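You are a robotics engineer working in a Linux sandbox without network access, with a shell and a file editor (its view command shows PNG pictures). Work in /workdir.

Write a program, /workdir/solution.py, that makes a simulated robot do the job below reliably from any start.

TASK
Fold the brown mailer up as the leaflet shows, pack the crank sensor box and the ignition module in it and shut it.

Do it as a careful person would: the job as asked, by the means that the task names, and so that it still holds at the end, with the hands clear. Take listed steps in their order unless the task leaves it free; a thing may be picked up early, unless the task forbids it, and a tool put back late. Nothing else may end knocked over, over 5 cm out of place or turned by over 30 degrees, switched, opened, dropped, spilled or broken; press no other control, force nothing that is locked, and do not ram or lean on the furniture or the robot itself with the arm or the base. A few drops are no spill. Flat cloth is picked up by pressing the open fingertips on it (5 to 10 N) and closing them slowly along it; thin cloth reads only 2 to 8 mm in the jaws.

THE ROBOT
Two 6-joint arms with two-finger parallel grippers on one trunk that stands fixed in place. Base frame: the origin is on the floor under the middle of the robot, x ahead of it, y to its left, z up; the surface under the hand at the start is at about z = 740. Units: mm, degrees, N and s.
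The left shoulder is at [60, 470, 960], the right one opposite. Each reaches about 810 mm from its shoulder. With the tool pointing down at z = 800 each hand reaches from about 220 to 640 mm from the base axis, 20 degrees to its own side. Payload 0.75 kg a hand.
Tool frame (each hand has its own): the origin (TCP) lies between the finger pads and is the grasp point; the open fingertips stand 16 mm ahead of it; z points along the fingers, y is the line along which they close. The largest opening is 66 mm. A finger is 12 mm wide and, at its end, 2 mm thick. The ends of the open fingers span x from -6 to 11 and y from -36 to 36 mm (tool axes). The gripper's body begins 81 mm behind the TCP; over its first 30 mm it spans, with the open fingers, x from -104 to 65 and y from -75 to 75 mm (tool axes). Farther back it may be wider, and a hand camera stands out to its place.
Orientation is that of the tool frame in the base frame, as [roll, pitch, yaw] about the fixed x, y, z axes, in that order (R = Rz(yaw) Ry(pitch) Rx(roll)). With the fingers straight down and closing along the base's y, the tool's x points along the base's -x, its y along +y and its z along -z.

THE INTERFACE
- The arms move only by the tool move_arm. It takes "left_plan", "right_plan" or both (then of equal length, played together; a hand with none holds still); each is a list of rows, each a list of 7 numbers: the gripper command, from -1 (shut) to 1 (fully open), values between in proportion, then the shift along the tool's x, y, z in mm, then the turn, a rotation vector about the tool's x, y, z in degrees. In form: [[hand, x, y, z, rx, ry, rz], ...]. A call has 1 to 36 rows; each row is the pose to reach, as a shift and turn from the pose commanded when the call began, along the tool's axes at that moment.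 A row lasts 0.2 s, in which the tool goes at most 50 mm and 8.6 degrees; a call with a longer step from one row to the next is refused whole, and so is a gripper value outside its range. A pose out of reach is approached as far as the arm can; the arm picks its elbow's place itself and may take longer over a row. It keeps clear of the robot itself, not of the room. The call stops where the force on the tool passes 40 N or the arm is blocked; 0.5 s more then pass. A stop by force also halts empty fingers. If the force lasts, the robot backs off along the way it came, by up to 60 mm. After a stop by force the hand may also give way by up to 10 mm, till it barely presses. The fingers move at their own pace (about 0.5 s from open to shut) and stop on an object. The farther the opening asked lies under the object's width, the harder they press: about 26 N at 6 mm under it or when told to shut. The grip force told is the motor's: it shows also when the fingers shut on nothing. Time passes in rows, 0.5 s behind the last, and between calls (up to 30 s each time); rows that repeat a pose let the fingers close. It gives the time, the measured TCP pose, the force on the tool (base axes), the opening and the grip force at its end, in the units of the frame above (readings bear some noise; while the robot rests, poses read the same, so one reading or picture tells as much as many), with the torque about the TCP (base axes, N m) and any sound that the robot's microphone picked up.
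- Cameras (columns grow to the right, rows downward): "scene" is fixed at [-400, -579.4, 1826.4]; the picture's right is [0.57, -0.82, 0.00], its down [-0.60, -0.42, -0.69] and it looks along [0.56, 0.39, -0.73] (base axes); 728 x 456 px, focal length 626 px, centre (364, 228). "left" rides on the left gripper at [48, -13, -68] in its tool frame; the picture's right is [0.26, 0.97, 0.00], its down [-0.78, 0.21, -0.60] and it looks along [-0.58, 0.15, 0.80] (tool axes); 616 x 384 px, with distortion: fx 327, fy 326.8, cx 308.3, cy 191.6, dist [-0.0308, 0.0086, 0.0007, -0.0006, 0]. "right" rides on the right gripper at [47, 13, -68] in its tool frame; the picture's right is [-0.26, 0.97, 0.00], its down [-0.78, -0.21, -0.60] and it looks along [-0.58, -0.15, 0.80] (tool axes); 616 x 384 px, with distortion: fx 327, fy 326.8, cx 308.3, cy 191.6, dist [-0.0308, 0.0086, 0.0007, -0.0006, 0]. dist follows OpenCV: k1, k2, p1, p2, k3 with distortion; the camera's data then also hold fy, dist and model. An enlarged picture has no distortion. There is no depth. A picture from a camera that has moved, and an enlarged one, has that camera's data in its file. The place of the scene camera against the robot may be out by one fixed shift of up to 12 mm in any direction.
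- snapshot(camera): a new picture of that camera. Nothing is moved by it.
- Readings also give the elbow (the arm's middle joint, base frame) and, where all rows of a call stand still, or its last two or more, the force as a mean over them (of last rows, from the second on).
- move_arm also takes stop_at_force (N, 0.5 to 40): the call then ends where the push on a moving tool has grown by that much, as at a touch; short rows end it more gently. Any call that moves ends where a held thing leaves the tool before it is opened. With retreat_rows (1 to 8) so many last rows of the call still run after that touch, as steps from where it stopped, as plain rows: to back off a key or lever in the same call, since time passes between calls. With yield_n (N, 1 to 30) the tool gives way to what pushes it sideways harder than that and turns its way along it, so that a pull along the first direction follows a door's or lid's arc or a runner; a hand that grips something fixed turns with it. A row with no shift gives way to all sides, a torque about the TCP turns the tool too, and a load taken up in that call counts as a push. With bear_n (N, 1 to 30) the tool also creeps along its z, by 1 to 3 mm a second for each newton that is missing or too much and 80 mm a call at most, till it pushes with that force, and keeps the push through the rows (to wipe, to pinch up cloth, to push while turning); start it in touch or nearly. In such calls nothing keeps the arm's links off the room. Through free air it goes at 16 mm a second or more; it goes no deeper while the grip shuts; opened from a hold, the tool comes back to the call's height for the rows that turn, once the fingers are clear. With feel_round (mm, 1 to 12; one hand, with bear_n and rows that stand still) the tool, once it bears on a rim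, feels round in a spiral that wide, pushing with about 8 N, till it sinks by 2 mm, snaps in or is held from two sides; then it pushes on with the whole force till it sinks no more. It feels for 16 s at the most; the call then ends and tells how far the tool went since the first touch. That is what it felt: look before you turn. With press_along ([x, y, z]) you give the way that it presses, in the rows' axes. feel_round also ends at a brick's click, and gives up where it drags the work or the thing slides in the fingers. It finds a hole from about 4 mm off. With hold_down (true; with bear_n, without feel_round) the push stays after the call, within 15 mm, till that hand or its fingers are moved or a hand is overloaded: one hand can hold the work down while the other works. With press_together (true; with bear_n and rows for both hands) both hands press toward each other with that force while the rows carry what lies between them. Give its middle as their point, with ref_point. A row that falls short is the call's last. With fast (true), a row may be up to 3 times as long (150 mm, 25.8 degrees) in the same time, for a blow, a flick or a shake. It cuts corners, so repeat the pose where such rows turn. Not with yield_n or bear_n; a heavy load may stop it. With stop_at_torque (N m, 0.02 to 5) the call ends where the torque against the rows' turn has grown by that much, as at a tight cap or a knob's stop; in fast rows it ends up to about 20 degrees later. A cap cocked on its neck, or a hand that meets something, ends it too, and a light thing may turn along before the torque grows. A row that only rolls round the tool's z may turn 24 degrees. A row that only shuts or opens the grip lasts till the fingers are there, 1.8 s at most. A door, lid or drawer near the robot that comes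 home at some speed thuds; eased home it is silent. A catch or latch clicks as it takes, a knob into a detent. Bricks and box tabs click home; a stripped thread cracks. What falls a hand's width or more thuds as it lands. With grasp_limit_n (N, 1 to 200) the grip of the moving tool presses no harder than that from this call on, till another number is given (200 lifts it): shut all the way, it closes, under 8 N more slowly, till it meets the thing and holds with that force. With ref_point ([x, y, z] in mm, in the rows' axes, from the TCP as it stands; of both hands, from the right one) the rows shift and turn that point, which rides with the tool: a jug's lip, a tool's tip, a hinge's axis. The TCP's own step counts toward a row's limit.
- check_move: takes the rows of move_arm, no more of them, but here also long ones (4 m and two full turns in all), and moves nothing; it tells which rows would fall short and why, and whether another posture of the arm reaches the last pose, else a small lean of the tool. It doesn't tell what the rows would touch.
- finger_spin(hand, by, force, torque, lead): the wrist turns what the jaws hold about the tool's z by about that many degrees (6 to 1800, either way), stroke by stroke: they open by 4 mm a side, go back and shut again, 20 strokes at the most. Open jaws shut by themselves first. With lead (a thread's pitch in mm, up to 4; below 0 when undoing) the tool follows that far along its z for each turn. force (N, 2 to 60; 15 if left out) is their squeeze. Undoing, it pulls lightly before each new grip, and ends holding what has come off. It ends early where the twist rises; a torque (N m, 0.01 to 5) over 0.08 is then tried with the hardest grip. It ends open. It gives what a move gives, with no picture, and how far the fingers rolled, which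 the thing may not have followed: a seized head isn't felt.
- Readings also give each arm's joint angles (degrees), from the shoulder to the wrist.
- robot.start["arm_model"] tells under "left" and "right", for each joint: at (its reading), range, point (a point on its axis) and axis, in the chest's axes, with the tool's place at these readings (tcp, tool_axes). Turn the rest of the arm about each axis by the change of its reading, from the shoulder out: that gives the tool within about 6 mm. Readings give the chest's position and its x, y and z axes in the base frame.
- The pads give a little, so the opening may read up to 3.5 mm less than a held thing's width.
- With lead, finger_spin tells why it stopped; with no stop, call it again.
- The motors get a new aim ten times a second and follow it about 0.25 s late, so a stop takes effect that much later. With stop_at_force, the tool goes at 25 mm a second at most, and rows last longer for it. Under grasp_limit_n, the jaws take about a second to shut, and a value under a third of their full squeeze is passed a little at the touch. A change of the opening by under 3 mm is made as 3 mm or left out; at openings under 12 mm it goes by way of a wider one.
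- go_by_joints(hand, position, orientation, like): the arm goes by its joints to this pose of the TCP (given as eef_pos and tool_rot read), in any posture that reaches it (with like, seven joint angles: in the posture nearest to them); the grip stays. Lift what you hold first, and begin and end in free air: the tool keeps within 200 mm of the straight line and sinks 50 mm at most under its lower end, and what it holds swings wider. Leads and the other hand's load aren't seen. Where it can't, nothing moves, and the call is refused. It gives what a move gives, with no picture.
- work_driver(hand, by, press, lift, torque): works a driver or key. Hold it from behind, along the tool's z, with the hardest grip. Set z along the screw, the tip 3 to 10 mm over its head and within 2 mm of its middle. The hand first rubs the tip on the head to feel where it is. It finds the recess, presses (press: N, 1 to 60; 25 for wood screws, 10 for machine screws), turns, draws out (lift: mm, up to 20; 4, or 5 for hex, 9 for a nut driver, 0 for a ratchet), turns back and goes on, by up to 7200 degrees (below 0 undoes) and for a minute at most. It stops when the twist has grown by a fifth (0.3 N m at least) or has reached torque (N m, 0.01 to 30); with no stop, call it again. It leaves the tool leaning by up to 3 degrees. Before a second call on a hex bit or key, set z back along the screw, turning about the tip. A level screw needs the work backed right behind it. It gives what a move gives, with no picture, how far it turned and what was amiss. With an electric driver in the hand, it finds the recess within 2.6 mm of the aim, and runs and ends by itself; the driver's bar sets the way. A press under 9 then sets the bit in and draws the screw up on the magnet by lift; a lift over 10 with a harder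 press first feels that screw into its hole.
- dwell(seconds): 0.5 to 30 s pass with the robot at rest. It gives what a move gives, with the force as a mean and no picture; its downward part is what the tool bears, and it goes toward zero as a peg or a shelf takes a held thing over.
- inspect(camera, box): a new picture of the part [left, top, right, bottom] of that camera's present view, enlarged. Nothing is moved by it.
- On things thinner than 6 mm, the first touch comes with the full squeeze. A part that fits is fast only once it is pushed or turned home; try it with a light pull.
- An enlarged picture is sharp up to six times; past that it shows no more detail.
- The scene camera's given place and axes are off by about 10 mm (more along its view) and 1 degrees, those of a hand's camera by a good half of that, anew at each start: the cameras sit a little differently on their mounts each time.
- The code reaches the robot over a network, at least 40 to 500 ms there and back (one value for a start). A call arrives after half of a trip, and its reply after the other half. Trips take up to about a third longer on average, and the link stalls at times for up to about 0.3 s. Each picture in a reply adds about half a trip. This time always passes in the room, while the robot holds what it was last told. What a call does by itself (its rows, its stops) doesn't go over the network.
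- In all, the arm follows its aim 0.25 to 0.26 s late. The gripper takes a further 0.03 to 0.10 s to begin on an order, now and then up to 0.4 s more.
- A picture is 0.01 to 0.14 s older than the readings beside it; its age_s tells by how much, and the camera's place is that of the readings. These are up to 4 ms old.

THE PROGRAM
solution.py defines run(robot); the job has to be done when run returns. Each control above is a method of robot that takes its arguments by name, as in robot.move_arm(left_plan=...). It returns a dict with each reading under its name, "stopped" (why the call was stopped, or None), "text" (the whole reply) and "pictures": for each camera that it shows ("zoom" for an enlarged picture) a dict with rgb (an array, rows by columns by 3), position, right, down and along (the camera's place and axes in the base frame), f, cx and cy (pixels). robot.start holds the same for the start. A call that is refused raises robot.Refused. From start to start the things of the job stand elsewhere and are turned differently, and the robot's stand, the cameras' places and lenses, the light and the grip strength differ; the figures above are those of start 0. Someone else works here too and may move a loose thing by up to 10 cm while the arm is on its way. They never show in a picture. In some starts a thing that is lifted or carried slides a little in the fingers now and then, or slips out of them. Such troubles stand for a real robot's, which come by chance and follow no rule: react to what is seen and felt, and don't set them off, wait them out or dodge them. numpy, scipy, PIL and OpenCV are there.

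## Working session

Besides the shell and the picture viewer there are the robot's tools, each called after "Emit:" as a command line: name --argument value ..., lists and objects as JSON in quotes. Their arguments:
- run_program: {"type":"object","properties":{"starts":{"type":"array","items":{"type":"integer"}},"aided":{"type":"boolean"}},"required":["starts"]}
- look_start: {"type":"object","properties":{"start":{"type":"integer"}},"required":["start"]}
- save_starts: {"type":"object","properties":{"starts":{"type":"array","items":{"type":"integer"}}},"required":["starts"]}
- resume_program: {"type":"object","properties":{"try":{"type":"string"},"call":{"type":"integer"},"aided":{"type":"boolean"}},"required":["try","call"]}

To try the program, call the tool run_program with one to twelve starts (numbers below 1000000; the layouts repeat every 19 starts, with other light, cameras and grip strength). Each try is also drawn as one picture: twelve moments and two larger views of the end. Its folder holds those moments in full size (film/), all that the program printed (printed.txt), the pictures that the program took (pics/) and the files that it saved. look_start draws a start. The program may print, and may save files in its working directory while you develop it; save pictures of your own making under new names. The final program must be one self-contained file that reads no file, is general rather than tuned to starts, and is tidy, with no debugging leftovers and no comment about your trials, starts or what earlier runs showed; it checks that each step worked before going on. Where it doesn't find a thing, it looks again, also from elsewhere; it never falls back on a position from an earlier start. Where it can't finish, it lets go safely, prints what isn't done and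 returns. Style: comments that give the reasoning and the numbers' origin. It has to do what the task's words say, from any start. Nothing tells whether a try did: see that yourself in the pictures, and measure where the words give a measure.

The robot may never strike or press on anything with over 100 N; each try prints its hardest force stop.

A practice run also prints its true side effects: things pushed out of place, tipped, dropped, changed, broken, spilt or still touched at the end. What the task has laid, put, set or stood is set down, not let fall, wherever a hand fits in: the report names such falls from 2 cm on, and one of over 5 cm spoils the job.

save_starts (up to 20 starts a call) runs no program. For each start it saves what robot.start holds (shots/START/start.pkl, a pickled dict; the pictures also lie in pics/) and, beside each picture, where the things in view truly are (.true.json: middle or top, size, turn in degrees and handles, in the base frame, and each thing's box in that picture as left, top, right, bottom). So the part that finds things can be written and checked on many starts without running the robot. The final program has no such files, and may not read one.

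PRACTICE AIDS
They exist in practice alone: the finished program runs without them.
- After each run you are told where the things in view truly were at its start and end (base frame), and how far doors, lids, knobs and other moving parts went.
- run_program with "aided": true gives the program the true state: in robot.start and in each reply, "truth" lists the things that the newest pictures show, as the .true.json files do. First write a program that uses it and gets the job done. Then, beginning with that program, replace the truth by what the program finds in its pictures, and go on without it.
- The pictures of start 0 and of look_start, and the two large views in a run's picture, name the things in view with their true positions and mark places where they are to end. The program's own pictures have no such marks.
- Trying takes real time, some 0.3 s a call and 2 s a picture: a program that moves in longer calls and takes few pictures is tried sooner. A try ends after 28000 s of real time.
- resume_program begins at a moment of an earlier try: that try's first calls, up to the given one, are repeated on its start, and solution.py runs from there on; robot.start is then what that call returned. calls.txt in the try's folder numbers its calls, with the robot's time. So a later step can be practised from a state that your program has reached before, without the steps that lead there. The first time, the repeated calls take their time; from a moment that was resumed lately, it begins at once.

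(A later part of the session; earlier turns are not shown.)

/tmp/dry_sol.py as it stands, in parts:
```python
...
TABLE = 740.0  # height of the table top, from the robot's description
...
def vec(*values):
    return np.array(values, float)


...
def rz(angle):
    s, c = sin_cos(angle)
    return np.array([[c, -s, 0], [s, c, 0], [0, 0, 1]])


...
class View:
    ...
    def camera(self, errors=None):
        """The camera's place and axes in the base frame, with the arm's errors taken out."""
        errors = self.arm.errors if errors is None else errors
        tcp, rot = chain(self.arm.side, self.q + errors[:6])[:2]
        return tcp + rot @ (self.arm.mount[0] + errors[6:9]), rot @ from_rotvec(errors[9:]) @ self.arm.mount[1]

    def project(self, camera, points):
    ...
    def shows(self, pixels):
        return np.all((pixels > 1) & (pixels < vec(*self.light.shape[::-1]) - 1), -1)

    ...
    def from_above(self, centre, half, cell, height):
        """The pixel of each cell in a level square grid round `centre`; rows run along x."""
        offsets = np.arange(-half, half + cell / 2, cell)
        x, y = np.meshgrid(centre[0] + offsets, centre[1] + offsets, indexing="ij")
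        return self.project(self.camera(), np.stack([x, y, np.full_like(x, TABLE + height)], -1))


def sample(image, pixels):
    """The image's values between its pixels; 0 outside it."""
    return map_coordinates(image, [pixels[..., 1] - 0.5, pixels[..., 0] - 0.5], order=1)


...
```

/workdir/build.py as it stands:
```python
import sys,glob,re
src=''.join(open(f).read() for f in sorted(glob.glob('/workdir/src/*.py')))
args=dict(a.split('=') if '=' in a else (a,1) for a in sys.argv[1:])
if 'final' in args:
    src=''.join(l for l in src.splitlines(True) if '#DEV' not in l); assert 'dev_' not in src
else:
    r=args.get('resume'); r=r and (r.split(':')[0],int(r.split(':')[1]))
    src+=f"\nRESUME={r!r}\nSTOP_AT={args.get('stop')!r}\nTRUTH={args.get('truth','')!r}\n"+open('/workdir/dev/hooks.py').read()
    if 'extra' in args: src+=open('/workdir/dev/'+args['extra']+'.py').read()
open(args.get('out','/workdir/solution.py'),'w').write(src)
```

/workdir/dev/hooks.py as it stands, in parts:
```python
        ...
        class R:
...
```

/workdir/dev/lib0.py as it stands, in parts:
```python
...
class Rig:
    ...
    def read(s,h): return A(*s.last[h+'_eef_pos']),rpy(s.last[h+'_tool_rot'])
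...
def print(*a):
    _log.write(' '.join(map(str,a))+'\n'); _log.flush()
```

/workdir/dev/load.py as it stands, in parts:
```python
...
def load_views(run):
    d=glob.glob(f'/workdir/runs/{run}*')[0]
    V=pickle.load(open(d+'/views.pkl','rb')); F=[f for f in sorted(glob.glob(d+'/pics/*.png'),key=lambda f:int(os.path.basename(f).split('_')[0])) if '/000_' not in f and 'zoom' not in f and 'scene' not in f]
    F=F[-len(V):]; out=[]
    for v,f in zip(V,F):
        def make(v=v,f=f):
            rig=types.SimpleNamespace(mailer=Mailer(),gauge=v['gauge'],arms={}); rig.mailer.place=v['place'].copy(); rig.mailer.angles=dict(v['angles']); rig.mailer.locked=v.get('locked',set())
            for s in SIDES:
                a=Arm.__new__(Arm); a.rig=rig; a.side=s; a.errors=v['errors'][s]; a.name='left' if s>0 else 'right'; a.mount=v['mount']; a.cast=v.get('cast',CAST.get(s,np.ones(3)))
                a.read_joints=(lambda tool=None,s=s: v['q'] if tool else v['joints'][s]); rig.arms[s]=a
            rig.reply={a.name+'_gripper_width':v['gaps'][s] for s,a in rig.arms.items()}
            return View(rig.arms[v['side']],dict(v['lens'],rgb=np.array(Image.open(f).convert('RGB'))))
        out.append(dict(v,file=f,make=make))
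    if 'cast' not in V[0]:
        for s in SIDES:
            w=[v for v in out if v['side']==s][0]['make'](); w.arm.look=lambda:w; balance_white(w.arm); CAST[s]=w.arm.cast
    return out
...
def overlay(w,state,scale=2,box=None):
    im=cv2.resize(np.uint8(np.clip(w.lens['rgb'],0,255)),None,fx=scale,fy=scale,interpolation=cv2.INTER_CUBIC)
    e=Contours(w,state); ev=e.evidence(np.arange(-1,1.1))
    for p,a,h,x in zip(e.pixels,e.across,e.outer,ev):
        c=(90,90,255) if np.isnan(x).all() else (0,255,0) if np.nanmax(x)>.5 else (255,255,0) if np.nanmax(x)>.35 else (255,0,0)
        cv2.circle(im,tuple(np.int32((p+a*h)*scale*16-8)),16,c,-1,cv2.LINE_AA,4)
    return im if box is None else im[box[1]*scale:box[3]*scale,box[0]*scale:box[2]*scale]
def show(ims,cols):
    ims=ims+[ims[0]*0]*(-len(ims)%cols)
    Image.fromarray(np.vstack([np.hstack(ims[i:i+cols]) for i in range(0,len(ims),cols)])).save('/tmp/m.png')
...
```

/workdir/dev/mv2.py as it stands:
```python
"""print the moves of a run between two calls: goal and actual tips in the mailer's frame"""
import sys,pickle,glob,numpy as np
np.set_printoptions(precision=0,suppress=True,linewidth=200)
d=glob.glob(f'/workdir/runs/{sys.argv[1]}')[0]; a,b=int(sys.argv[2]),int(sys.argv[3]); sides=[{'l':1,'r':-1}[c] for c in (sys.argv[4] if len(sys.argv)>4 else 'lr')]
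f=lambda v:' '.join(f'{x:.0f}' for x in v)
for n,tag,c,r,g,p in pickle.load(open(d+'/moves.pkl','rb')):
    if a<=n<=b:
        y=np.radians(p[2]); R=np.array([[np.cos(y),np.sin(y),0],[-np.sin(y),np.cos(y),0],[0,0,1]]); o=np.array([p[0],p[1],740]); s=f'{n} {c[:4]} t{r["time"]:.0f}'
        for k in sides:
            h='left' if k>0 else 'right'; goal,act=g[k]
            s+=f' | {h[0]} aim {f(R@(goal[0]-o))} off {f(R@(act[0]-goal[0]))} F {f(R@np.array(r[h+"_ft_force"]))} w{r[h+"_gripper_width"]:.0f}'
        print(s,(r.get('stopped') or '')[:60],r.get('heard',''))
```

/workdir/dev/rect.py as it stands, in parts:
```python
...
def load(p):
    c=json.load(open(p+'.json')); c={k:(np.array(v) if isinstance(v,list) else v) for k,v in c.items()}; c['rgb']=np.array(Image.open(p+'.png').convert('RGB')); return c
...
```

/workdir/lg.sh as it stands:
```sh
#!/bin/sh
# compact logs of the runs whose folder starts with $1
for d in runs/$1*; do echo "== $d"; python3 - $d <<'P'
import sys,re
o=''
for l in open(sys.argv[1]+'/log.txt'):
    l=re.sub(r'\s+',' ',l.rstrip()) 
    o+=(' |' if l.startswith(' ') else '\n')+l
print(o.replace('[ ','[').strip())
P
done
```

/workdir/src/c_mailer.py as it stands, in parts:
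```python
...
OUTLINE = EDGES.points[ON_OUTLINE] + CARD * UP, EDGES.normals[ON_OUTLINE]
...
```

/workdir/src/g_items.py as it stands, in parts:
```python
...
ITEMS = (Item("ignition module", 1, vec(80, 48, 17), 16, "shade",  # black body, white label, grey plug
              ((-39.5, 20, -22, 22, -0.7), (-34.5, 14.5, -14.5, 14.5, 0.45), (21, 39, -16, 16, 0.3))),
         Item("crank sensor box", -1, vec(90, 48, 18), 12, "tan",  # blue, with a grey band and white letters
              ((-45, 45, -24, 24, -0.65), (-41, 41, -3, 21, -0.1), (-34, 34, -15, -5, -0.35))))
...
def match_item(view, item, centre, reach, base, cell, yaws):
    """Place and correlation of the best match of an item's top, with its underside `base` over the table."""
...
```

View /workdir/runs/054_start0/film.png

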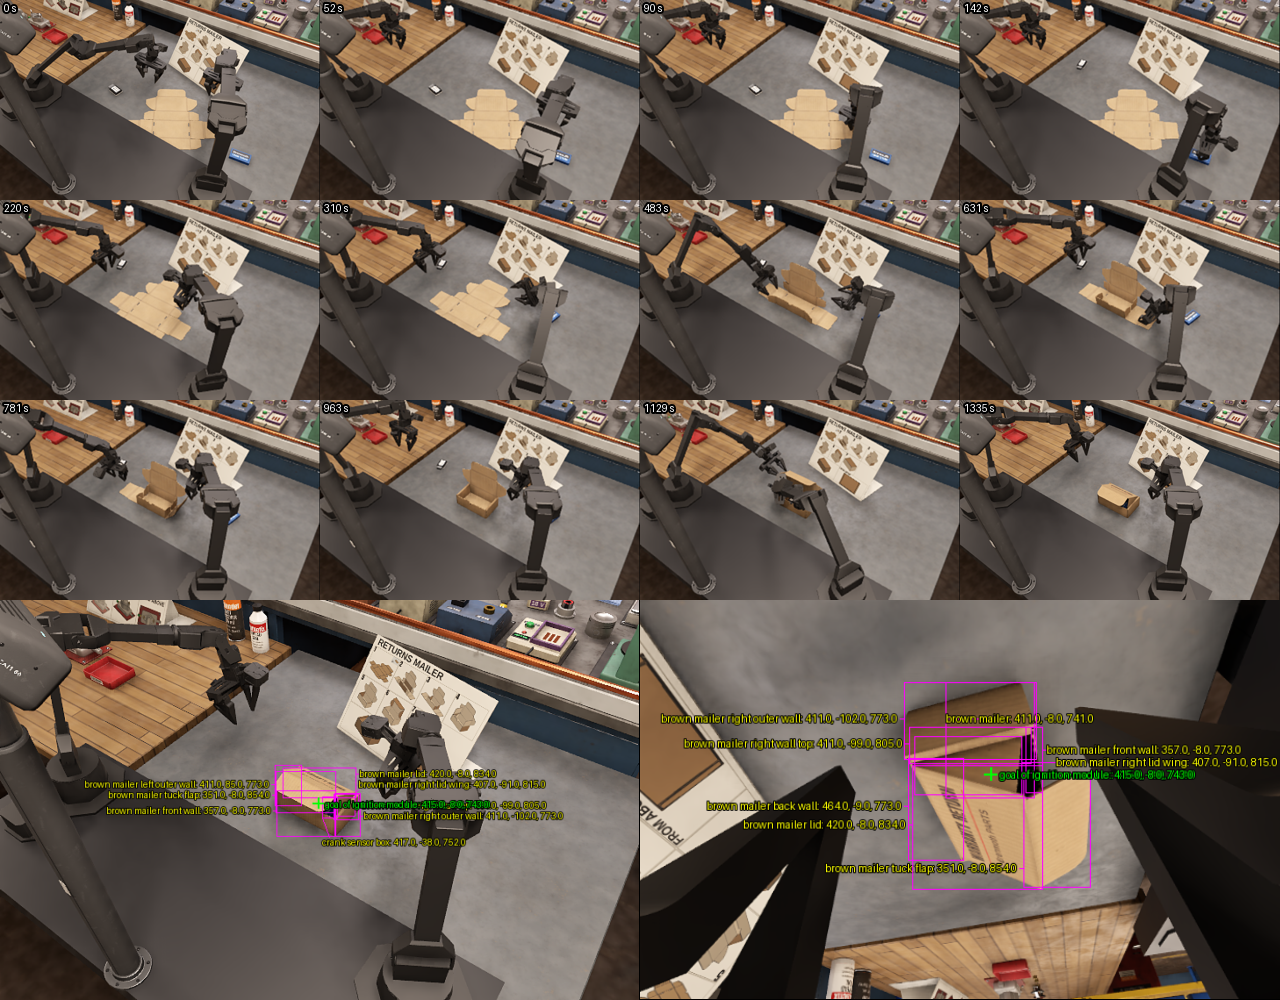

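```bash
cd /workdir; ls runs/050*; tail -16 runs/050*/log.txt | cut -c1-400; cat dev/e25.py | tail -20; for s in 1 3 4; do ./lg.sh 054_start$s | grep -A4 "^shut the lid (" | head -5| sed 's/[LR][WI][TW]=[0-9]*([0-9]*)//g'; done
```

```text
calls.txt
end.pkl
end.png
enter.pkl
enter.png
film.png
log.txt
moves.pkl
printed.txt
solution.py
state_wings.pkl
wings.pkl
wings.png
w120      t=679 | R [ 46.4 -66.6 113.4] e=[ 1.1 -2.5 -0.6] F=[-4. -4.  0.] w=52 B[0 0 1]/0/0 BW=91 FW=90 LIW=91 LLW=87 LOW=90 LWT=89 L=-1 RIW=90 RLW=118 ROW=90 RWT=90 TF=63
wtop      t=686 | R [ 45.7 -49.7 114.6] e=[ 0.9 -1.1  0.6] F=[-5. -3.  1.] w=24 B[0 0 1]/0/0 BW=90 FW=90 LIW=91 LLW=87 LOW=90 LWT=89 L=-2 RIW=90 RLW=148 ROW=90 RWT=90 TF=63
wing      t=689 | R [  43.5 -166.5  113.1] e=[ 1.  -0.7 -0.9] F=[ 3.  2. -2.] w=58 B[0 0 1]/0/0 BW=90 FW=90 LIW=91 LLW=87 LOW=90 LWT=89 L=-1 RIW=90 RLW=86 ROW=90 RWT=90 TF=63
  retrack [0. 0. 0.] -0.0
MARK wings 373
hold      t=702 | L [-2.6 95.2 62.9] e=[-2.6  4.2 -6.1] F=[ 2.  1. 16.] w=60 B[0 0 1]/0/0 BW=90 FW=90 LIW=91 LLW=87 LOW=90 LWT=89 L=-1 RBE=90 RIW=90 RLW=86 ROW=90 RWT=89 TF=63
(70, 95)  t=714 | R [ 14.5   1.4 168. ] e=[3.8 1.4 3.9] F=[3. 5. 3.] w=46 B[0 0 1]/0/0 BW=91 FW=90 LIW=91 LLW=87 LOW=90 LWT=89 L=18 RBE=90 RIW=90 RLW=86 ROW=90 RWT=89 TF=93
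   STOP stopped in row 12 (right hand): the held thing left the tool; the commanded pose is now the measured one
(36, 112) t=719 | R [-22.4   4.3 105.6] e=[-1.8  4.3  2. ] F=[1. 5. 6.] w=39 B[0 0 1]/0/0 BW=91 FW=90 LIW=91 LLW=88 LOW=90 LWT=89 L=50 RBE=90 RIW=90 RLW=88 ROW=90 RWT=89 TF=110
(22, 110) t=720 | R [-31.5   4.6  84.4] e=[-3.8  4.6  1.2] F=[-0.  4.  2.] w=39 B[0 0 1]/0/0 BW=91 FW=90 LIW=91 LLW=89 LOW=90 LWT=89 L=67 RBE=90 RIW=90 RLW=88 ROW=90 RWT=89 TF=105
open      t=722 | R [-39.2  -0.7  87.9] e=[ 3.9 -0.7  2.3] F=[-1. -3.  2.] w=66 B[0 0 1]/0/0 BW=91 FW=89 LIW=91 LLW=88 LOW=90 LWT=89 L=64 RIW=90 RLW=88 ROW=90 RWT=89 TF=105
down      t=724 | R [-45.3   0.2  64.4] e=[3.1 0.2 3.7] F=[1. 0. 3.] w=66 B[0 0 1]/0/0 BW=91 FW=89 LIW=91 LLW=89 LOW=90 LWT=89 L=85 RIW=90 RLW=89 ROW=90 RWT=89 TF=94
press     t=730 | R [-47.6  -1.5  57.7] e=[ 0.8 -1.5 -0.6] F=[-0. -1. 14.] w=66 B[-1 -1  1]/0/0 BW=91 FW=89 LIW=91 LLW=89 LOW=90 LWT=89 L=91 RIW=90 RLW=89 ROW=90 RWT=89 TF=88

off       t=733 | R [-46.5  -1.3 156.1] e=[ 0.5 -1.3 -6.7] F=[-0.  1. -1.] w=66 B[-1 -1  1]/0/0 BW=91 FW=89 LIW=91 LLW=89 LOW=90 LWT=88 L=91 RIW=90 RLW=89 ROW=90 RWT=89 TF=88
end       t=748 | L [  7.5 197.5 183.6] e=[ 7.5 -2.5 23.6] F=[ 4. -1. -1.] w=60 | R [ -39.4 -200.9  157.3] e=[ 0.6 -0.9 -2.7] F=[ 4.  3. -0.] w=66 B[-1 -1  1]/0/0 FW=89 LIW=91 LLW=89 LOW=90 LWT=88 L=91 RIW=90 ROW=90 RWT=89 TF=88
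def run(robot):
    G=resume(robot,'047_start12','packed')
    hold_front(G,1); tuck(G,1); retrack(G); wing(G,1); leave_front(G,1); retrack(G); hold_front(G,-1); retrack(G); wing(G,-1); leave_front(G,-1); retrack(G); G.mark('wings'); G.see('wings',(0,0,90),150)
    hold_top(G,1,22,0,60); shut(G); unhold(G,'left',60); G.go(left=((0,200,160),),right=((-40,-200,160),)); G.snap('scene'); G.wait(10); G.st('end'); G.see('end',(0,0,60),130)
shut the lid (546, 1081s) | [552] q0.30    | [566] q0.27 moved [52.3 1.9 -1.1] L=50 TF=63(65)  RLW=84(88)   | [568] q0.32 L=49 TF=62(65)   
shut the lid AGAIN (571, 1143s) | [574] q0.31    | [589] q0.30 moved [7.9 -0.9 -0.1] L=54 TF=50(52)   
shut the lid AGAIN (592, 1187s) | [595] q0.30   
BLOCKED the right hand cannot reach | [602] q0.30 L=54? TF=49?    
FAILED could not shut the lid
shut the lid (598, 1020s) | [604] q0.23 err [2.5 -0.7 -0. ]    | STOP 611 stopped in row 12 (right hand): the held thing left the tool; the commanded pose is now the measured one | [620] q0.25 moved [2.8 -2.2 -1. ] err [2.2 -0.6 -0.3] L=53 TF=53(56)  RLW=88  
shut the lid AGAIN (620, 1066s) | [633] q0.21 moved [-16. 8.2 7.6] err [3.1 0.1 -0.6] L=54 TF=60(62)    | [635] q0.27 L=54 TF=58(62)   
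shut the lid AGAIN (638, 1103s) | [641] q0.26 err [2.5 -1.7 -0. ]  RLW=92(88)   | [656] q0.26 err [2.3 -1.1 -0.1] L=55 TF=53(55)  RLW=93(88)  
FAILED could not shut the lid
END calls 659 t 1140.9 cpu 92 FW=90 BW=91 L=55 TF=53 LFE=90 LBE=90 LLW=90 LOW=86 LWT=84 LIW=96 RFE=90 RBE=90 RLW=93 ROW=91 RWT=84 RIW=96
shut the lid (535, 929s) | [541] q0.32  ROW=83(90)  | [556] q0.31 moved [6.1 0.4 0. ] L=53 TF=52(54)  ROW=83(90) 
shut the lid AGAIN (556, 973s) | [571] q0.31 moved [3.8 1.2 -0.1] L=56(54) TF=51(54)  ROW=81(90) 
shut the lid AGAIN (571, 1005s) | [585] q0.30 err [2.7 1.5 0.2] L=54 TF=53(55)  ROW=81(90) 
FAILED could not shut the lid
END calls 588 t 1040.1 cpu 50 FW=88 BW=91 L=54 TF=53 LFE=90 LBE=90 LLW=89 LOW=85 LWT=84 LIW=96 RFE=90 RBE=90 RLW=88 ROW=81 RWT=84 RIW=96
```

```bash
cd /workdir; for s in 0 12 1 3 4; do n=$(grep "^roll in the left side (" runs/054_start$s/log.txt | sed 's/.*(\([0-9]*\),.*/\1/'); python3 dev/mv2.py 054_start$s $n $((n+22)) r | grep "aim -1[0-9] -[89][0-9] 69" | sed -n '1p;$p'; done; for s in 1 3 4; do ./lg.sh 054_start$s | grep -v "^shut" | sed 's/[LR][WI][TW]=[0-9]*([0-9]*)//g; s/ z7[45][0-9]//g; s/err \[[^]]*\]//g' | grep -E "AGAIN|BLOCKED|STOP|lift the|pack|CAL|moved|lies" | tr -s ' '; done
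```

```text
423 move t918 | r aim -15 -90 69 off 0 -1 -3 F -1 -0 22 w30  
438 move t953 | r aim -15 -90 69 off 1 -2 -3 F -2 -1 20 w30  
401 move t722 | r aim -15 -90 69 off 0 -1 -3 F 2 2 21 w30  
416 move t750 | r aim -14 -89 69 off 0 -2 -3 F 0 0 19 w30  
407 move t819 | r aim -15 -90 69 off 0 -0 -2 F 0 -1 20 w30  
420 move t846 | r aim -14 -91 69 off 1 -0 -2 F -0 0 18 w30  
461 move t801 | r aim -15 -90 69 off -0 -0 -1 F 1 0 18 w30  
474 move t824 | r aim -16 -90 69 off 0 -1 -1 F -0 -1 21 w30  
397 move t706 | r aim -15 -90 69 off -2 -3 -6 F 1 -1 17 w30  
412 move t734 | r aim -13 -91 69 off -2 -3 -6 F 0 -1 15 w30  
CAL 2.1 16 [355.9 -11.9 -6.9] off [1.9 -1.1 -0.2] L [0.4 -0.1 0.3 -0. -2.1 -3.2] R [-0.7 0.1 -0. 1.3 -0.2 -0.8]
slide (101, 161s) | [115] q0.31 moved [4.1 -0.3 -1.5]
lift the wing (115, 183s) | [124] q0.30 | [135] q0.28 RLW=7(9)
crease the front wall (135, 218s) | [146] q0.23 | [160] q0.28 moved [-4.3 -1.2 -2.4] FW=26 RLW=12
pack ignition module (426, 859s) | [428] ignit [534.5 363.5 15. ] 0.63 | [431] ignit [536. 362. 375.] 0.78 | [439] q0.26 moved [-0.1 -2.1 -0.9] LOW=87(90) | [441] ignit [415.2 32.8 0.7] 0.60 z827 | in hand [0. 0. -8.] tip z 825 [48, 53, 56, 58, 60, 58, 53, 49, 46, 45] | [452] q0.30 moved [0.3 2.2 1. ] LOW=92(90) ROW=87(90) | [453] ignit [416.1 27.6 -2. ] 0.60 | [455] q0.28 moved [-1.2 -1.9 -0.6] L=-3? LOW=87(90) ROW=84(90) | [456] ignit [415.9 29.2 0. ] 0.72 | lies -36.0 45.0 4.0 53.0
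pack crank sensor box (456, 903s) | [458] crank [536. -361. 165.] 0.65 | [461] crank [539.5 -362. 165. ] 0.82 | [471] q0.29 LOW=84? ROW=88(90) | [473] crank [411.5 -27. 179.4] 0.67 z828 | in hand [-3. 2. -12.] tip z 825 [42, 46, 53, 58, 65, 66, 67, 64, 60, 56] | [483] q0.28 moved [-0.9 -2.4 -0.8] BW=87? L=2? LOW=87(90) | [484] crank [417.7 -30.1 180. ] 0.61 | [486] q0.30 moved [-0.6 2.5 1. ] LOW=92(90) ROW=86(90) | [487] crank [417.1 -34.1 0. ] 0.64 | lies -39.0 51.0 -61.0 -12.0
fold the right wing (523, 1028s) | [533] q0.29 moved [0.4 -3.5 0.2] LOW=88? | [546] q0.29 RLW=87 
BLOCKED the right hand cannot reach | [602] q0.30 L=54? TF=49? 
CAL 2.5 16 [351.1 -59.7 3.3] off [2.1 1.3 0.2] L [0.2 0.2 -0.4 0. -0.7 2. ] R [1. 0.3 -0.4 -2. -1.1 -1.4]
slide (96, 129s) | [110] q0.32 moved [7. -7.1 0.2] 
lift the wing (110, 148s) | [119] q0.25 | [130] q0.26
lift the wing AGAIN (130, 178s) | [140] q0.24 RLW=24(25)
crease the front wall (140, 198s) | [149] q0.23 | [164] q0.28 moved [-2.5 -1.1 -1. ] FW=26? RLW=25
raise the back wall (164, 241s) | [171] q0.29 | [183] q0.29 moved [-1.5 -1.7 -0.9] BW=54 RLW=25(27) | [188] q0.31 RLW=28
curl the left side (366, 648s) | [375] q0.20 moved [2.9 -1.8 0.3] LFE=90 | [385] q0.22 LWT=4? LIW=7?
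pack ignition module (420, 757s) | [422] ignit [536.5 362.5 196. ] 0.55 | [424] ignit [535. 362.5 196. ] 0.70 | [427] ignit [538.5 361.5 197. ] 0.77 | [435] q0.31 moved [-2.4 1. -0.7] LOW=88 ROW=83(90) | [437] ignit [417.4 33.7 178.8] 0.62 z828 | in hand [0. 0. -6.] tip z 824 [52, 57, 59, 62, 59, 57, 52, 48, 45, 44] | [449] q0.31 moved [2.4 -0.6 0.9] LOW=92(90) | [450] ignit [418.3 28.5 180. ] 0.60 | [452] q0.30 moved [-1.9 0.7 -1. ] ROW=83(90) | [453] ignit [416.4 31.7 180. ] 0.74 | lies -39.0 42.0 5.0 55.0
pack crank sensor box (453, 797s) | [455] crank [531. -363.5 165. ] 0.63 | [458] crank [539.5 -363.5 165. ] 0.80 
BLOCKED the crank sensor box is not in the hand | [466] q0.30 ROW=83(90) | [467] crank [428. 1.4 90. ] 0.29 | [469] q0.31 moved [4. -0.2 0.6] FW=88? | [470] crank [420.6 10.7 167. ] 0.26 | [472] crank [516. -281. 165.] 0.63 | [475] crank [522.5 -278.5 165. ] 0.82 | [484] q0.31 | [486] crank [414.4 -29.7 179.7] 0.71 z823 tilt 1 | in hand [-3. 1. -12.] tip z 822 [36, 37, 43, 52, 62, 68, 70, 67, 64, 62] | [498] q0.30 ROW=83(90) | [499] crank [421.8 -29.6 180. ] 0.63 | [501] q0.31 moved [3.5 -0.9 0.7] FW=88? ROW=86(90) | [502] crank [422.7 -35.4 0. ] 0.65 | lies -40.0 50.0 -61.0 -12.0
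BLOCKED the right hand cannot reach | [613] q0.31 L=54? TF=52? RLW=81(88) 
CAL 2.4 26 [353.7 112. 2.1] off [-2.3 0.9 -0.2] L [0.8 -0. 0.3 -1.7 -0.5 0.3] R [1.1 0.1 0.1 -2.6 -0.5 0.8]
slide (133, 169s) | [147] q-0.00 moved [8.8 13.4 0.8] | [149] q0.26 moved [8.4 13.7 0.8]
slide AGAIN (149, 192s) | [163] q0.26 moved [6.2 4.1 0.1]
lift the wing (163, 210s) | [172] q0.05 | [174] q0.19 | [185] q-0.09 RLW=8(10) | [187] q0.20 RLW=7(10)
crease the front wall (187, 249s) | [196] q0.09 | [198] q0.13 | [212] q0.09 moved [-4.3 -2. -2. ] FW=26 RLW=11 | [214] q0.08 moved [-4.7 -1.2 -2. ] FW=26 RLW=11? | [216] q-0.48 moved [-4.6 -1.4 -1.9] FW=27 RLW=9? | [218] q0.23 moved [-4.5 -0.6 -2. ] FW=25 RLW=10?
fold the left front ear (330, 534s) | [339] q0.31 moved [-2.5 1.4 -0.3] LBE=-19? | [351] q0.33 FW=87 LFE=89?
roll in the left side (452, 780s) | [463] q0.35 | heard 471 click, click | [477] q0.33 moved [1.8 -1.1 -1.2] LOW=84? LIW=96?
pack ignition module (480, 835s) | [482] ignit [537.5 364. 194. ] 0.65 | [485] ignit [539. 362.5 194. ] 0.72 | [493] q0.25 moved [2.8 -1.2 -0.4] LOW=84(90) | [495] ignit [439.6 28. -1.6] 0.56 z827 tilt 1 | in hand [20. -0.4 -6. ] tip z 824 [45, 49, 54, 55, 53, 50, 47, 45, 42, 39] | [507] q0.29 moved [-8.9 1.4 -0. ] LOW=83(90) ROW=86(90) | [508] ignit [419. 40.2 -2. ] 0.46 | [510] q0.24 LOW=87(90) ROW=82(90) | [511] ignit [420.5 26.6 358. ] 0.63 | lies -27.0 53.0 5.0 54.0
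pack crank sensor box (511, 871s) | [513] crank [529. -361. 165.] 0.64 | [516] crank [539. -362. 165.] 0.73 | [524] q0.31 moved [-1.8 1.7 0.8] ROW=87(90) | [526] crank [406.9 -32. 178.7] 0.58 z828 | in hand [0. 0. -10.] tip z 825 [35, 38, 44, 50, 55, 58, 58, 57, 55, 52] | [536] q0.23 moved [3.6 -1.6 -1.2] LOW=88(90) ROW=91(90) | [537] crank [407.3 -27.3 177. ] 0.68 | [539] q0.29 moved [-3.6 1.9 1. ] LOW=85(90) ROW=87(90) | [540] crank [406.1 -28. 178. ] 0.70 | lies -43.0 47.0 -52.0 -3.0
fold the right wing (576, 975s) | [587] q0.25 moved [3.1 -1.3 0.2] FW=88(89) ROW=91 | [598] q0.27 RLW=88 
CAL 1.8 16 [308.4 34.2 -14.8] off [-5.6 -0.2 -0.5] L [0.6 -0.1 0.2 0.7 -0.1 -5.5] R [0.2 0.6 -1. -0.6 2.9 -0.7]
slide (96, 128s) | [109] q0.30 moved [-0.5 8.3 -2.9] 
slide AGAIN (109, 146s) | [123] q0.29 
lift the wing (123, 164s) | [130] q0.29 moved [1.3 2.3 0.1] | [139] q0.28 RLW=7(8)
crease the front wall (139, 190s) | [148] q0.25 | [162] q0.33 moved [-4.5 -2.1 -2.6] FW=26 RLW=8(11)
raise the back wall (162, 232s) | [169] q0.31 | [180] q0.31 BW=59 RLW=8(11) | [185] q0.28 moved [-1.8 -2.7 -0.1] RLW=11
slide (185, 276s) | [197] q0.28 moved [-3.4 -0.7 -0.3] BW=54?
fold the back wall (197, 294s) | [204] q0.31 moved [1.5 3.9 0.1] RLW=9 | [218] q0.30 BW=87 LBE=-12 RBE=-13?
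fold the left front ear (267, 450s) | [278] q0.29 moved [-1.3 -3.9 -0.2] RFE=95(91) | [291] q0.30 FW=85 LFE=92 RBE=94(91)
curl the right side (306, 526s) | [316] q0.25 moved [0.9 2.9 0.3] RFE=91 | [326] q0.25 RWT=3? RIW=6?
curl the left side (358, 629s) | [369] q0.22 moved [-0.8 -4.8 0.1] | [380] q0.22 LWT=4? LIW=6?
pack ignition module (416, 741s) | [418] ignit [537.5 363.5 16. ] 0.65 | [421] ignit [539. 362. 16.] 0.74 | [429] q0.31 moved [1.1 3.3 -0.5] LOW=86(90) ROW=81(90) | [431] ignit [415.7 34. -0.3] 0.68 z829 tilt 1 | in hand [1. -1. -6.] tip z 825 [57, 62, 65, 68, 68, 61, 54, 49, 47, 46] | [442] q0.29 LOW=84(90) ROW=85(90) | [443] ignit [415. 31.4 0. ] 0.52 | [445] q0.30 moved [1.1 3.2 -0.4] ROW=82(90) | [446] ignit [416.1 38.1 0. ] 0.72 | lies -36.0 45.0 8.0 57.0
pack crank sensor box (446, 776s) | [448] crank [539. -364. 345.] 0.68 | [451] crank [540.5 -363. 345. ] 0.79 | [461] q0.27 moved [-0.4 -2.9 0.4] LOW=83(90) ROW=85(90) | [463] crank [410.8 -28.1 -0.5] 0.62 z828 | in hand [-4. 1. -12.] tip z 826 [34, 34, 37, 44, 53, 59, 61, 61, 58, 55] | [474] q0.32 LOW=86(90) ROW=84(90) | [475] crank [416.6 -15.4 0. ] 0.44 | [477] q0.28 moved [0.3 -3.2 0.3] LOW=83(90) | [478] crank [415.4 -34.6 0. ] 0.68 | lies -40.0 50.0 -60.0 -12.0
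fold the tuck flap (478, 816s) | [486] q0.22 moved [-2.9 -0.3 0.3] FW=90 LOW=84(90) | [500] q0.24 TF=69(65) LOW=84(90) 
fold the right wing (511, 882s) | [522] q0.29 moved [2.6 3.1 0.2] LLW=90? ROW=84(90) | [535] q0.31 RLW=87 ROW=84(90) 
```

```bash
cd /workdir; cat > /tmp/v1.py <<'E'
exec(open('/workdir/dev/load.py').read())
ims=[]
for run,ns in (('054_start3',(147,185,216)),('054_start2',(78,))):
    V=load_views(run)
    for v in V:
        if v['n'] in ns:
            w=v['make'](); 
            a=overlay(w,v['fit'],1) if 'fit' in v else np.uint8(w.lens['rgb'])
            t=cv2.applyColorMap(np.uint8(np.clip((w.tan+.15)/.6*255,0,255)),cv2.COLORMAP_JET)[...,::-1]
            ims+=[a,t]; print(run,v['n'],w.arm.cast)
show(ims,2)
E
python3 /tmp/v1.py; for s in 0 12 1 3 4; do n=$(grep "^lift the wing (" runs/054_start$s/log.txt | sed 's/.*(\([0-9]*\),.*/\1/'); python3 dev/mv2.py 054_start$s $n $((n+20)) r | grep -A2 "aim 181 -101 6"; done
```

```text
054_start3 147 [1. 1. 1.]
054_start3 185 [1. 1. 1.]
054_start3 216 [1. 1. 1.]
054_start2 78 [1. 1. 1.]
142 move t247 | r aim 181 -101 6 off -1 1 -0 F 1 -8 5 w66  
143 move t254 | r aim 181 -85 39 off 0 -7 -5 F -8 -12 3 w66  
144 move t256 | r aim 181 -105 47 off -2 -0 -5 F 5 4 -2 w66  
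125 move t168 | r aim 181 -101 6 off -2 -0 0 F -6 -13 0 w66  
126 move t174 | r aim 181 -85 39 off -9 15 2 F -4 -2 1 w66  
127 move t175 | r aim 181 -105 47 off -1 -2 -7 F 6 5 -2 w66  
130 move t207 | r aim 181 -101 6 off 1 -1 -0 F -5 -14 0 w66  
131 move t213 | r aim 181 -85 39 off -8 16 4 F -4 -3 1 w66  
132 move t215 | r aim 181 -105 47 off 0 1 -5 F 6 5 -1 w66  
180 move t233 | r aim 181 -101 6 off 0 -1 -0 F -0 -10 -0 w66  
181 move t239 | r aim 181 -85 39 off -9 16 4 F -3 -3 1 w66  
182 move t240 | r aim 181 -105 47 off 0 -0 -5 F 8 5 -2 w66  
134 move t180 | r aim 181 -101 6 off 0 0 0 F 1 -8 0 w66  
135 move t186 | r aim 181 -85 39 off -8 14 4 F -5 -4 0 w66  
136 move t187 | r aim 181 -105 47 off -1 -1 -5 F 5 4 -2 w66  
```

View /tmp/m.png

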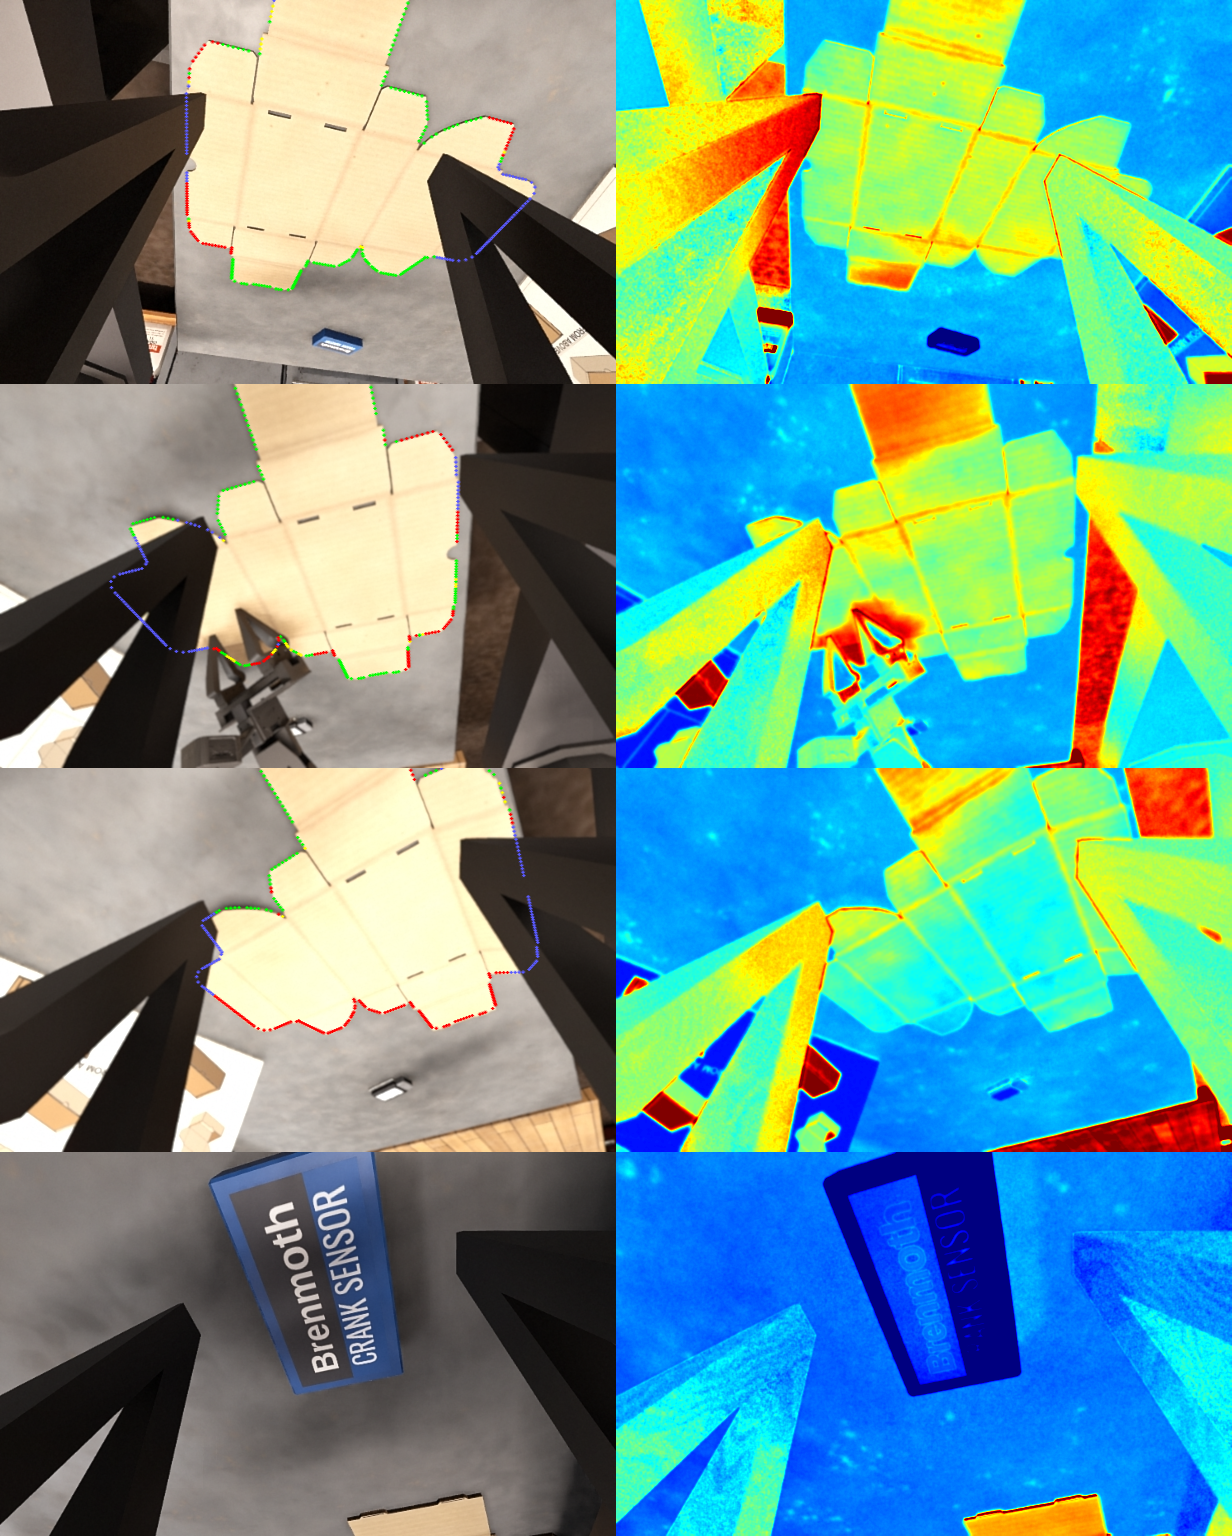

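```bash
cd /workdir; cat > /tmp/v2.py <<'E'
exec(open('/workdir/dev/load.py').read())
np.set_printoptions(precision=2)
C=[];T=[]
for st in (0,1,2,3,4,12):
    V=load_views(f'054_start{st}/'); print(st,[v['cast'] for v in V if v['side']==1][-1],[v['cast'] for v in V if v['side']==-1][-1])
    for v in V:
        if v.get('kind')=='survey' and v['angles']['back']<1:
            w=v['make'](); s=v['fit']; R=rz(s[2]); o=vec(*s[:2],TABLE)
            for d,L in((-6,C),(8,T)):
                px=w.project(w.camera(),o+(OUTLINE[0]+d*OUTLINE[1])@R.T); ok=w.shows(px)&(sample(np.abs(w.card),px)>.99)&(OUTLINE[0][:,0]>-50)
                L+=list(zip(sample(w.light,px[ok]),sample(w.tan,px[ok])))
C,T=np.array(C),np.array(T)
for lo in range(50,260,15):
    c=C[(C[:,0]>=lo)&(C[:,0]<lo+15),1]; t=T[(T[:,0]>=lo)&(T[:,0]<lo+15),1]
    print(lo,len(c),np.percentile(c,[2,20,50]) if len(c) else '',len(t),np.percentile(t,[50,80,95]) if len(t) else '')
V=load_views('054_start2'); v=[v for v in V if v['n']==78][0]; w=v['make'](); print(w.q, w.gap)
px=w.from_above(vec(282,-491.5),88,1,18); known=w.shows(px)&(sample(np.float32(w.fingers),px)==0)
im=np.uint8(np.clip((sample(w.tan,px)+.8)*250,0,255)); show([cv2.resize(np.dstack([x]*3),None,fx=2,fy=2) for x in(im,np.uint8(known*255))],2)
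print(match_item(w,ITEMS[1],vec(282,-491.5),28,0,1,[266,267,268]))
E
python3 /tmp/v2.py
```

```text
Traceback (most recent call last):
  File "/tmp/v2.py", line 5, in <module>
    V=load_views(f'054_start{st}/'); print(st,[v['cast'] for v in V if v['side']==1][-1],[v['cast'] for v in V if v['side']==-1][-1])
  File "<string>", line 11, in load_views
NotADirectoryError: [Errno 20] Not a directory: '/workdir/runs/054_start0/log.txt/views.pkl'
```

View /tmp/m.png

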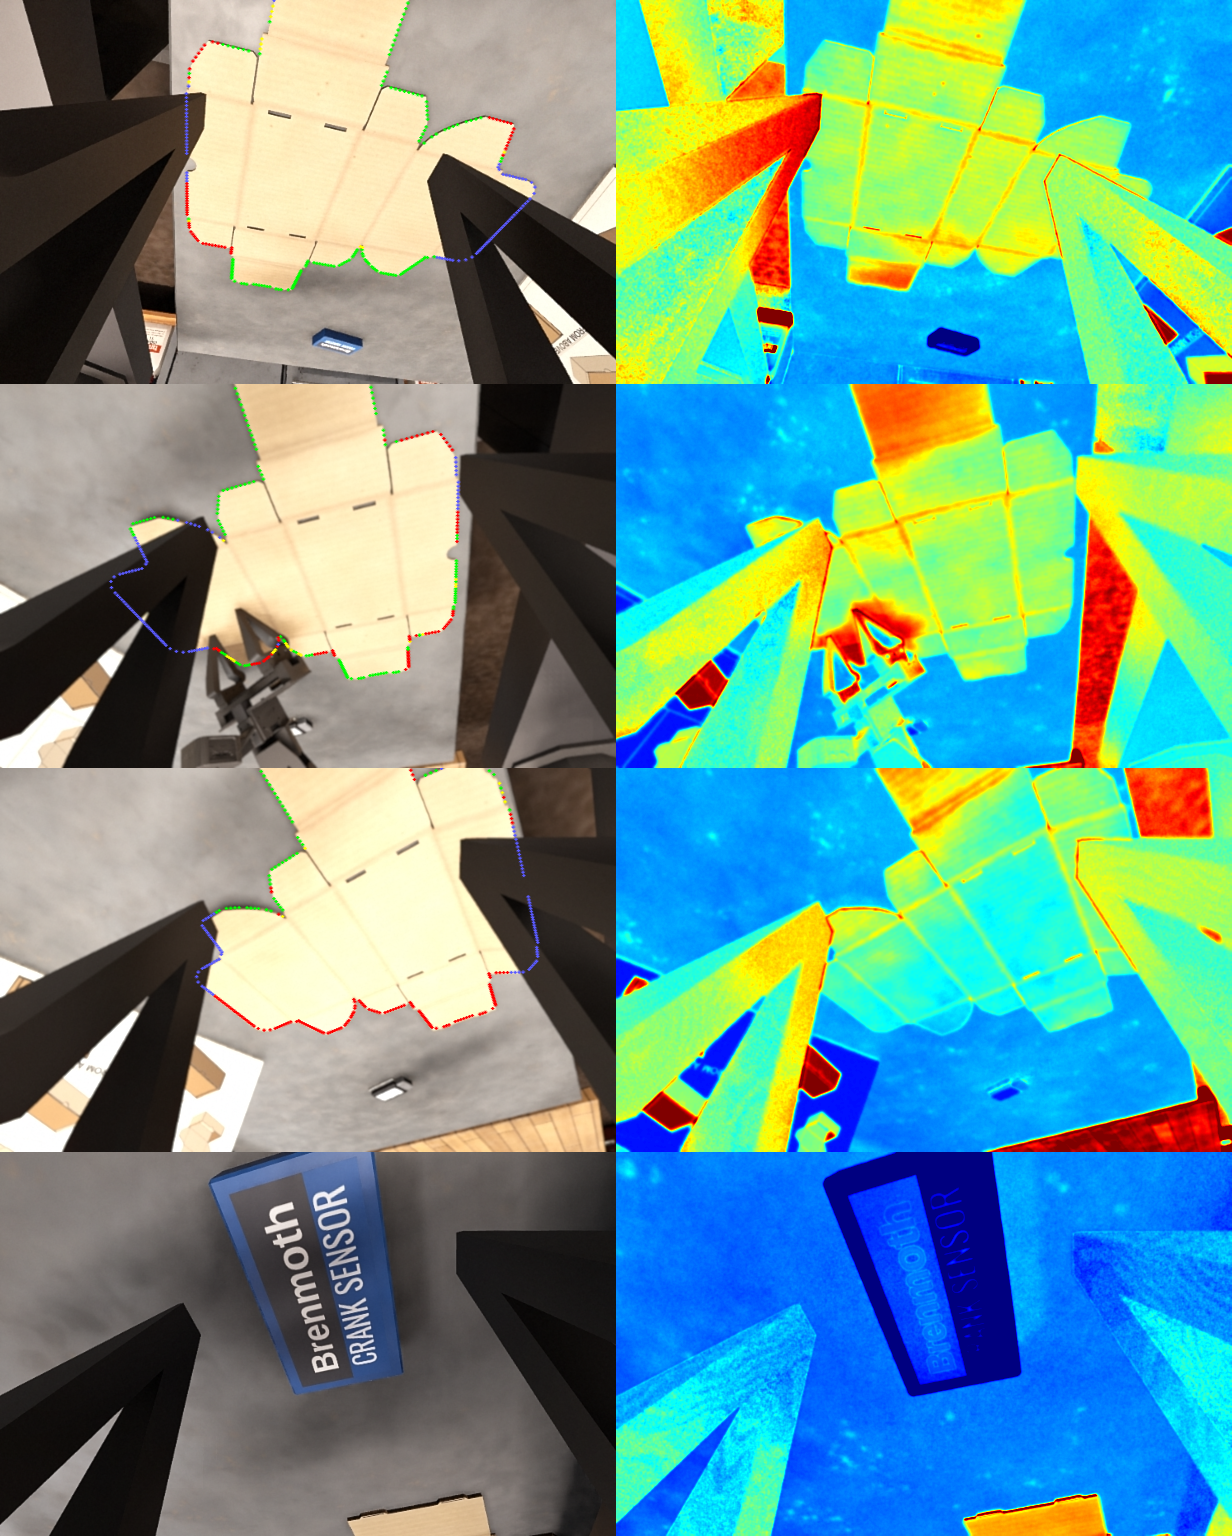

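```bash
cd /workdir; sed -i "s#d=glob.glob(f'/workdir/runs/{run}\*')\[0\]#d='/workdir/runs/'+run#" dev/load.py; sed -i 's#for d in runs/$1\*;#for d in $(ls -d runs/$1 2>/dev/null || ls -d runs/$1*);#' lg.sh; python3 /tmp/v2.py
```

```text
0 [1.02 1.   0.97] [1.07 0.99 0.94]
1 [1.02 1.   0.98] [1.01 1.   0.99]
2 [1.05 1.   0.95] [1.05 0.99 0.96]
3 [1.05 1.   0.96] [1.04 1.   0.97]
4 [1.02 1.01 0.97] [1.07 1.   0.93]
12 [1.02 1.01 0.97] [1.05 1.   0.95]
50 86 [0.   0.07 0.21] 125 [0.08 0.21 0.27]
65 117 [-0.01  0.01  0.08] 310 [0.02 0.07 0.17]
80 140 [-0.01  0.    0.26] 778 [0.01 0.03 0.08]
95 182 [-0.02 -0.    0.29] 1248 [0.01 0.02 0.06]
110 351 [-0.01  0.33  0.37] 1686 [0.02 0.04 0.19]
125 597 [-0.01  0.3   0.32] 1263 [0.03 0.04 0.16]
140 892 [0.03 0.28 0.3 ] 973 [0.03 0.04 0.18]
155 1079 [0.23 0.26 0.29] 704 [0.02 0.08 0.38]
170 1158 [0.24 0.26 0.29] 356 [0.02 0.08 0.39]
185 912 [0.22 0.24 0.28] 70 [0.04 0.13 0.18]
200 779 [0.19 0.23 0.26] 20 [0.15 0.29 0.32]
215 954 [0.17 0.2  0.22] 56 [0.23 0.25 0.28]
230 444 [0.05 0.11 0.15] 0 
245 14 [0.04 0.04 0.04] 0 
[ -8.85   0.93 146.91  -2.46  32.21 -92.86] 66.0
(array([ 282. , -491.5,  267. ]), 0.388624370098114)
```

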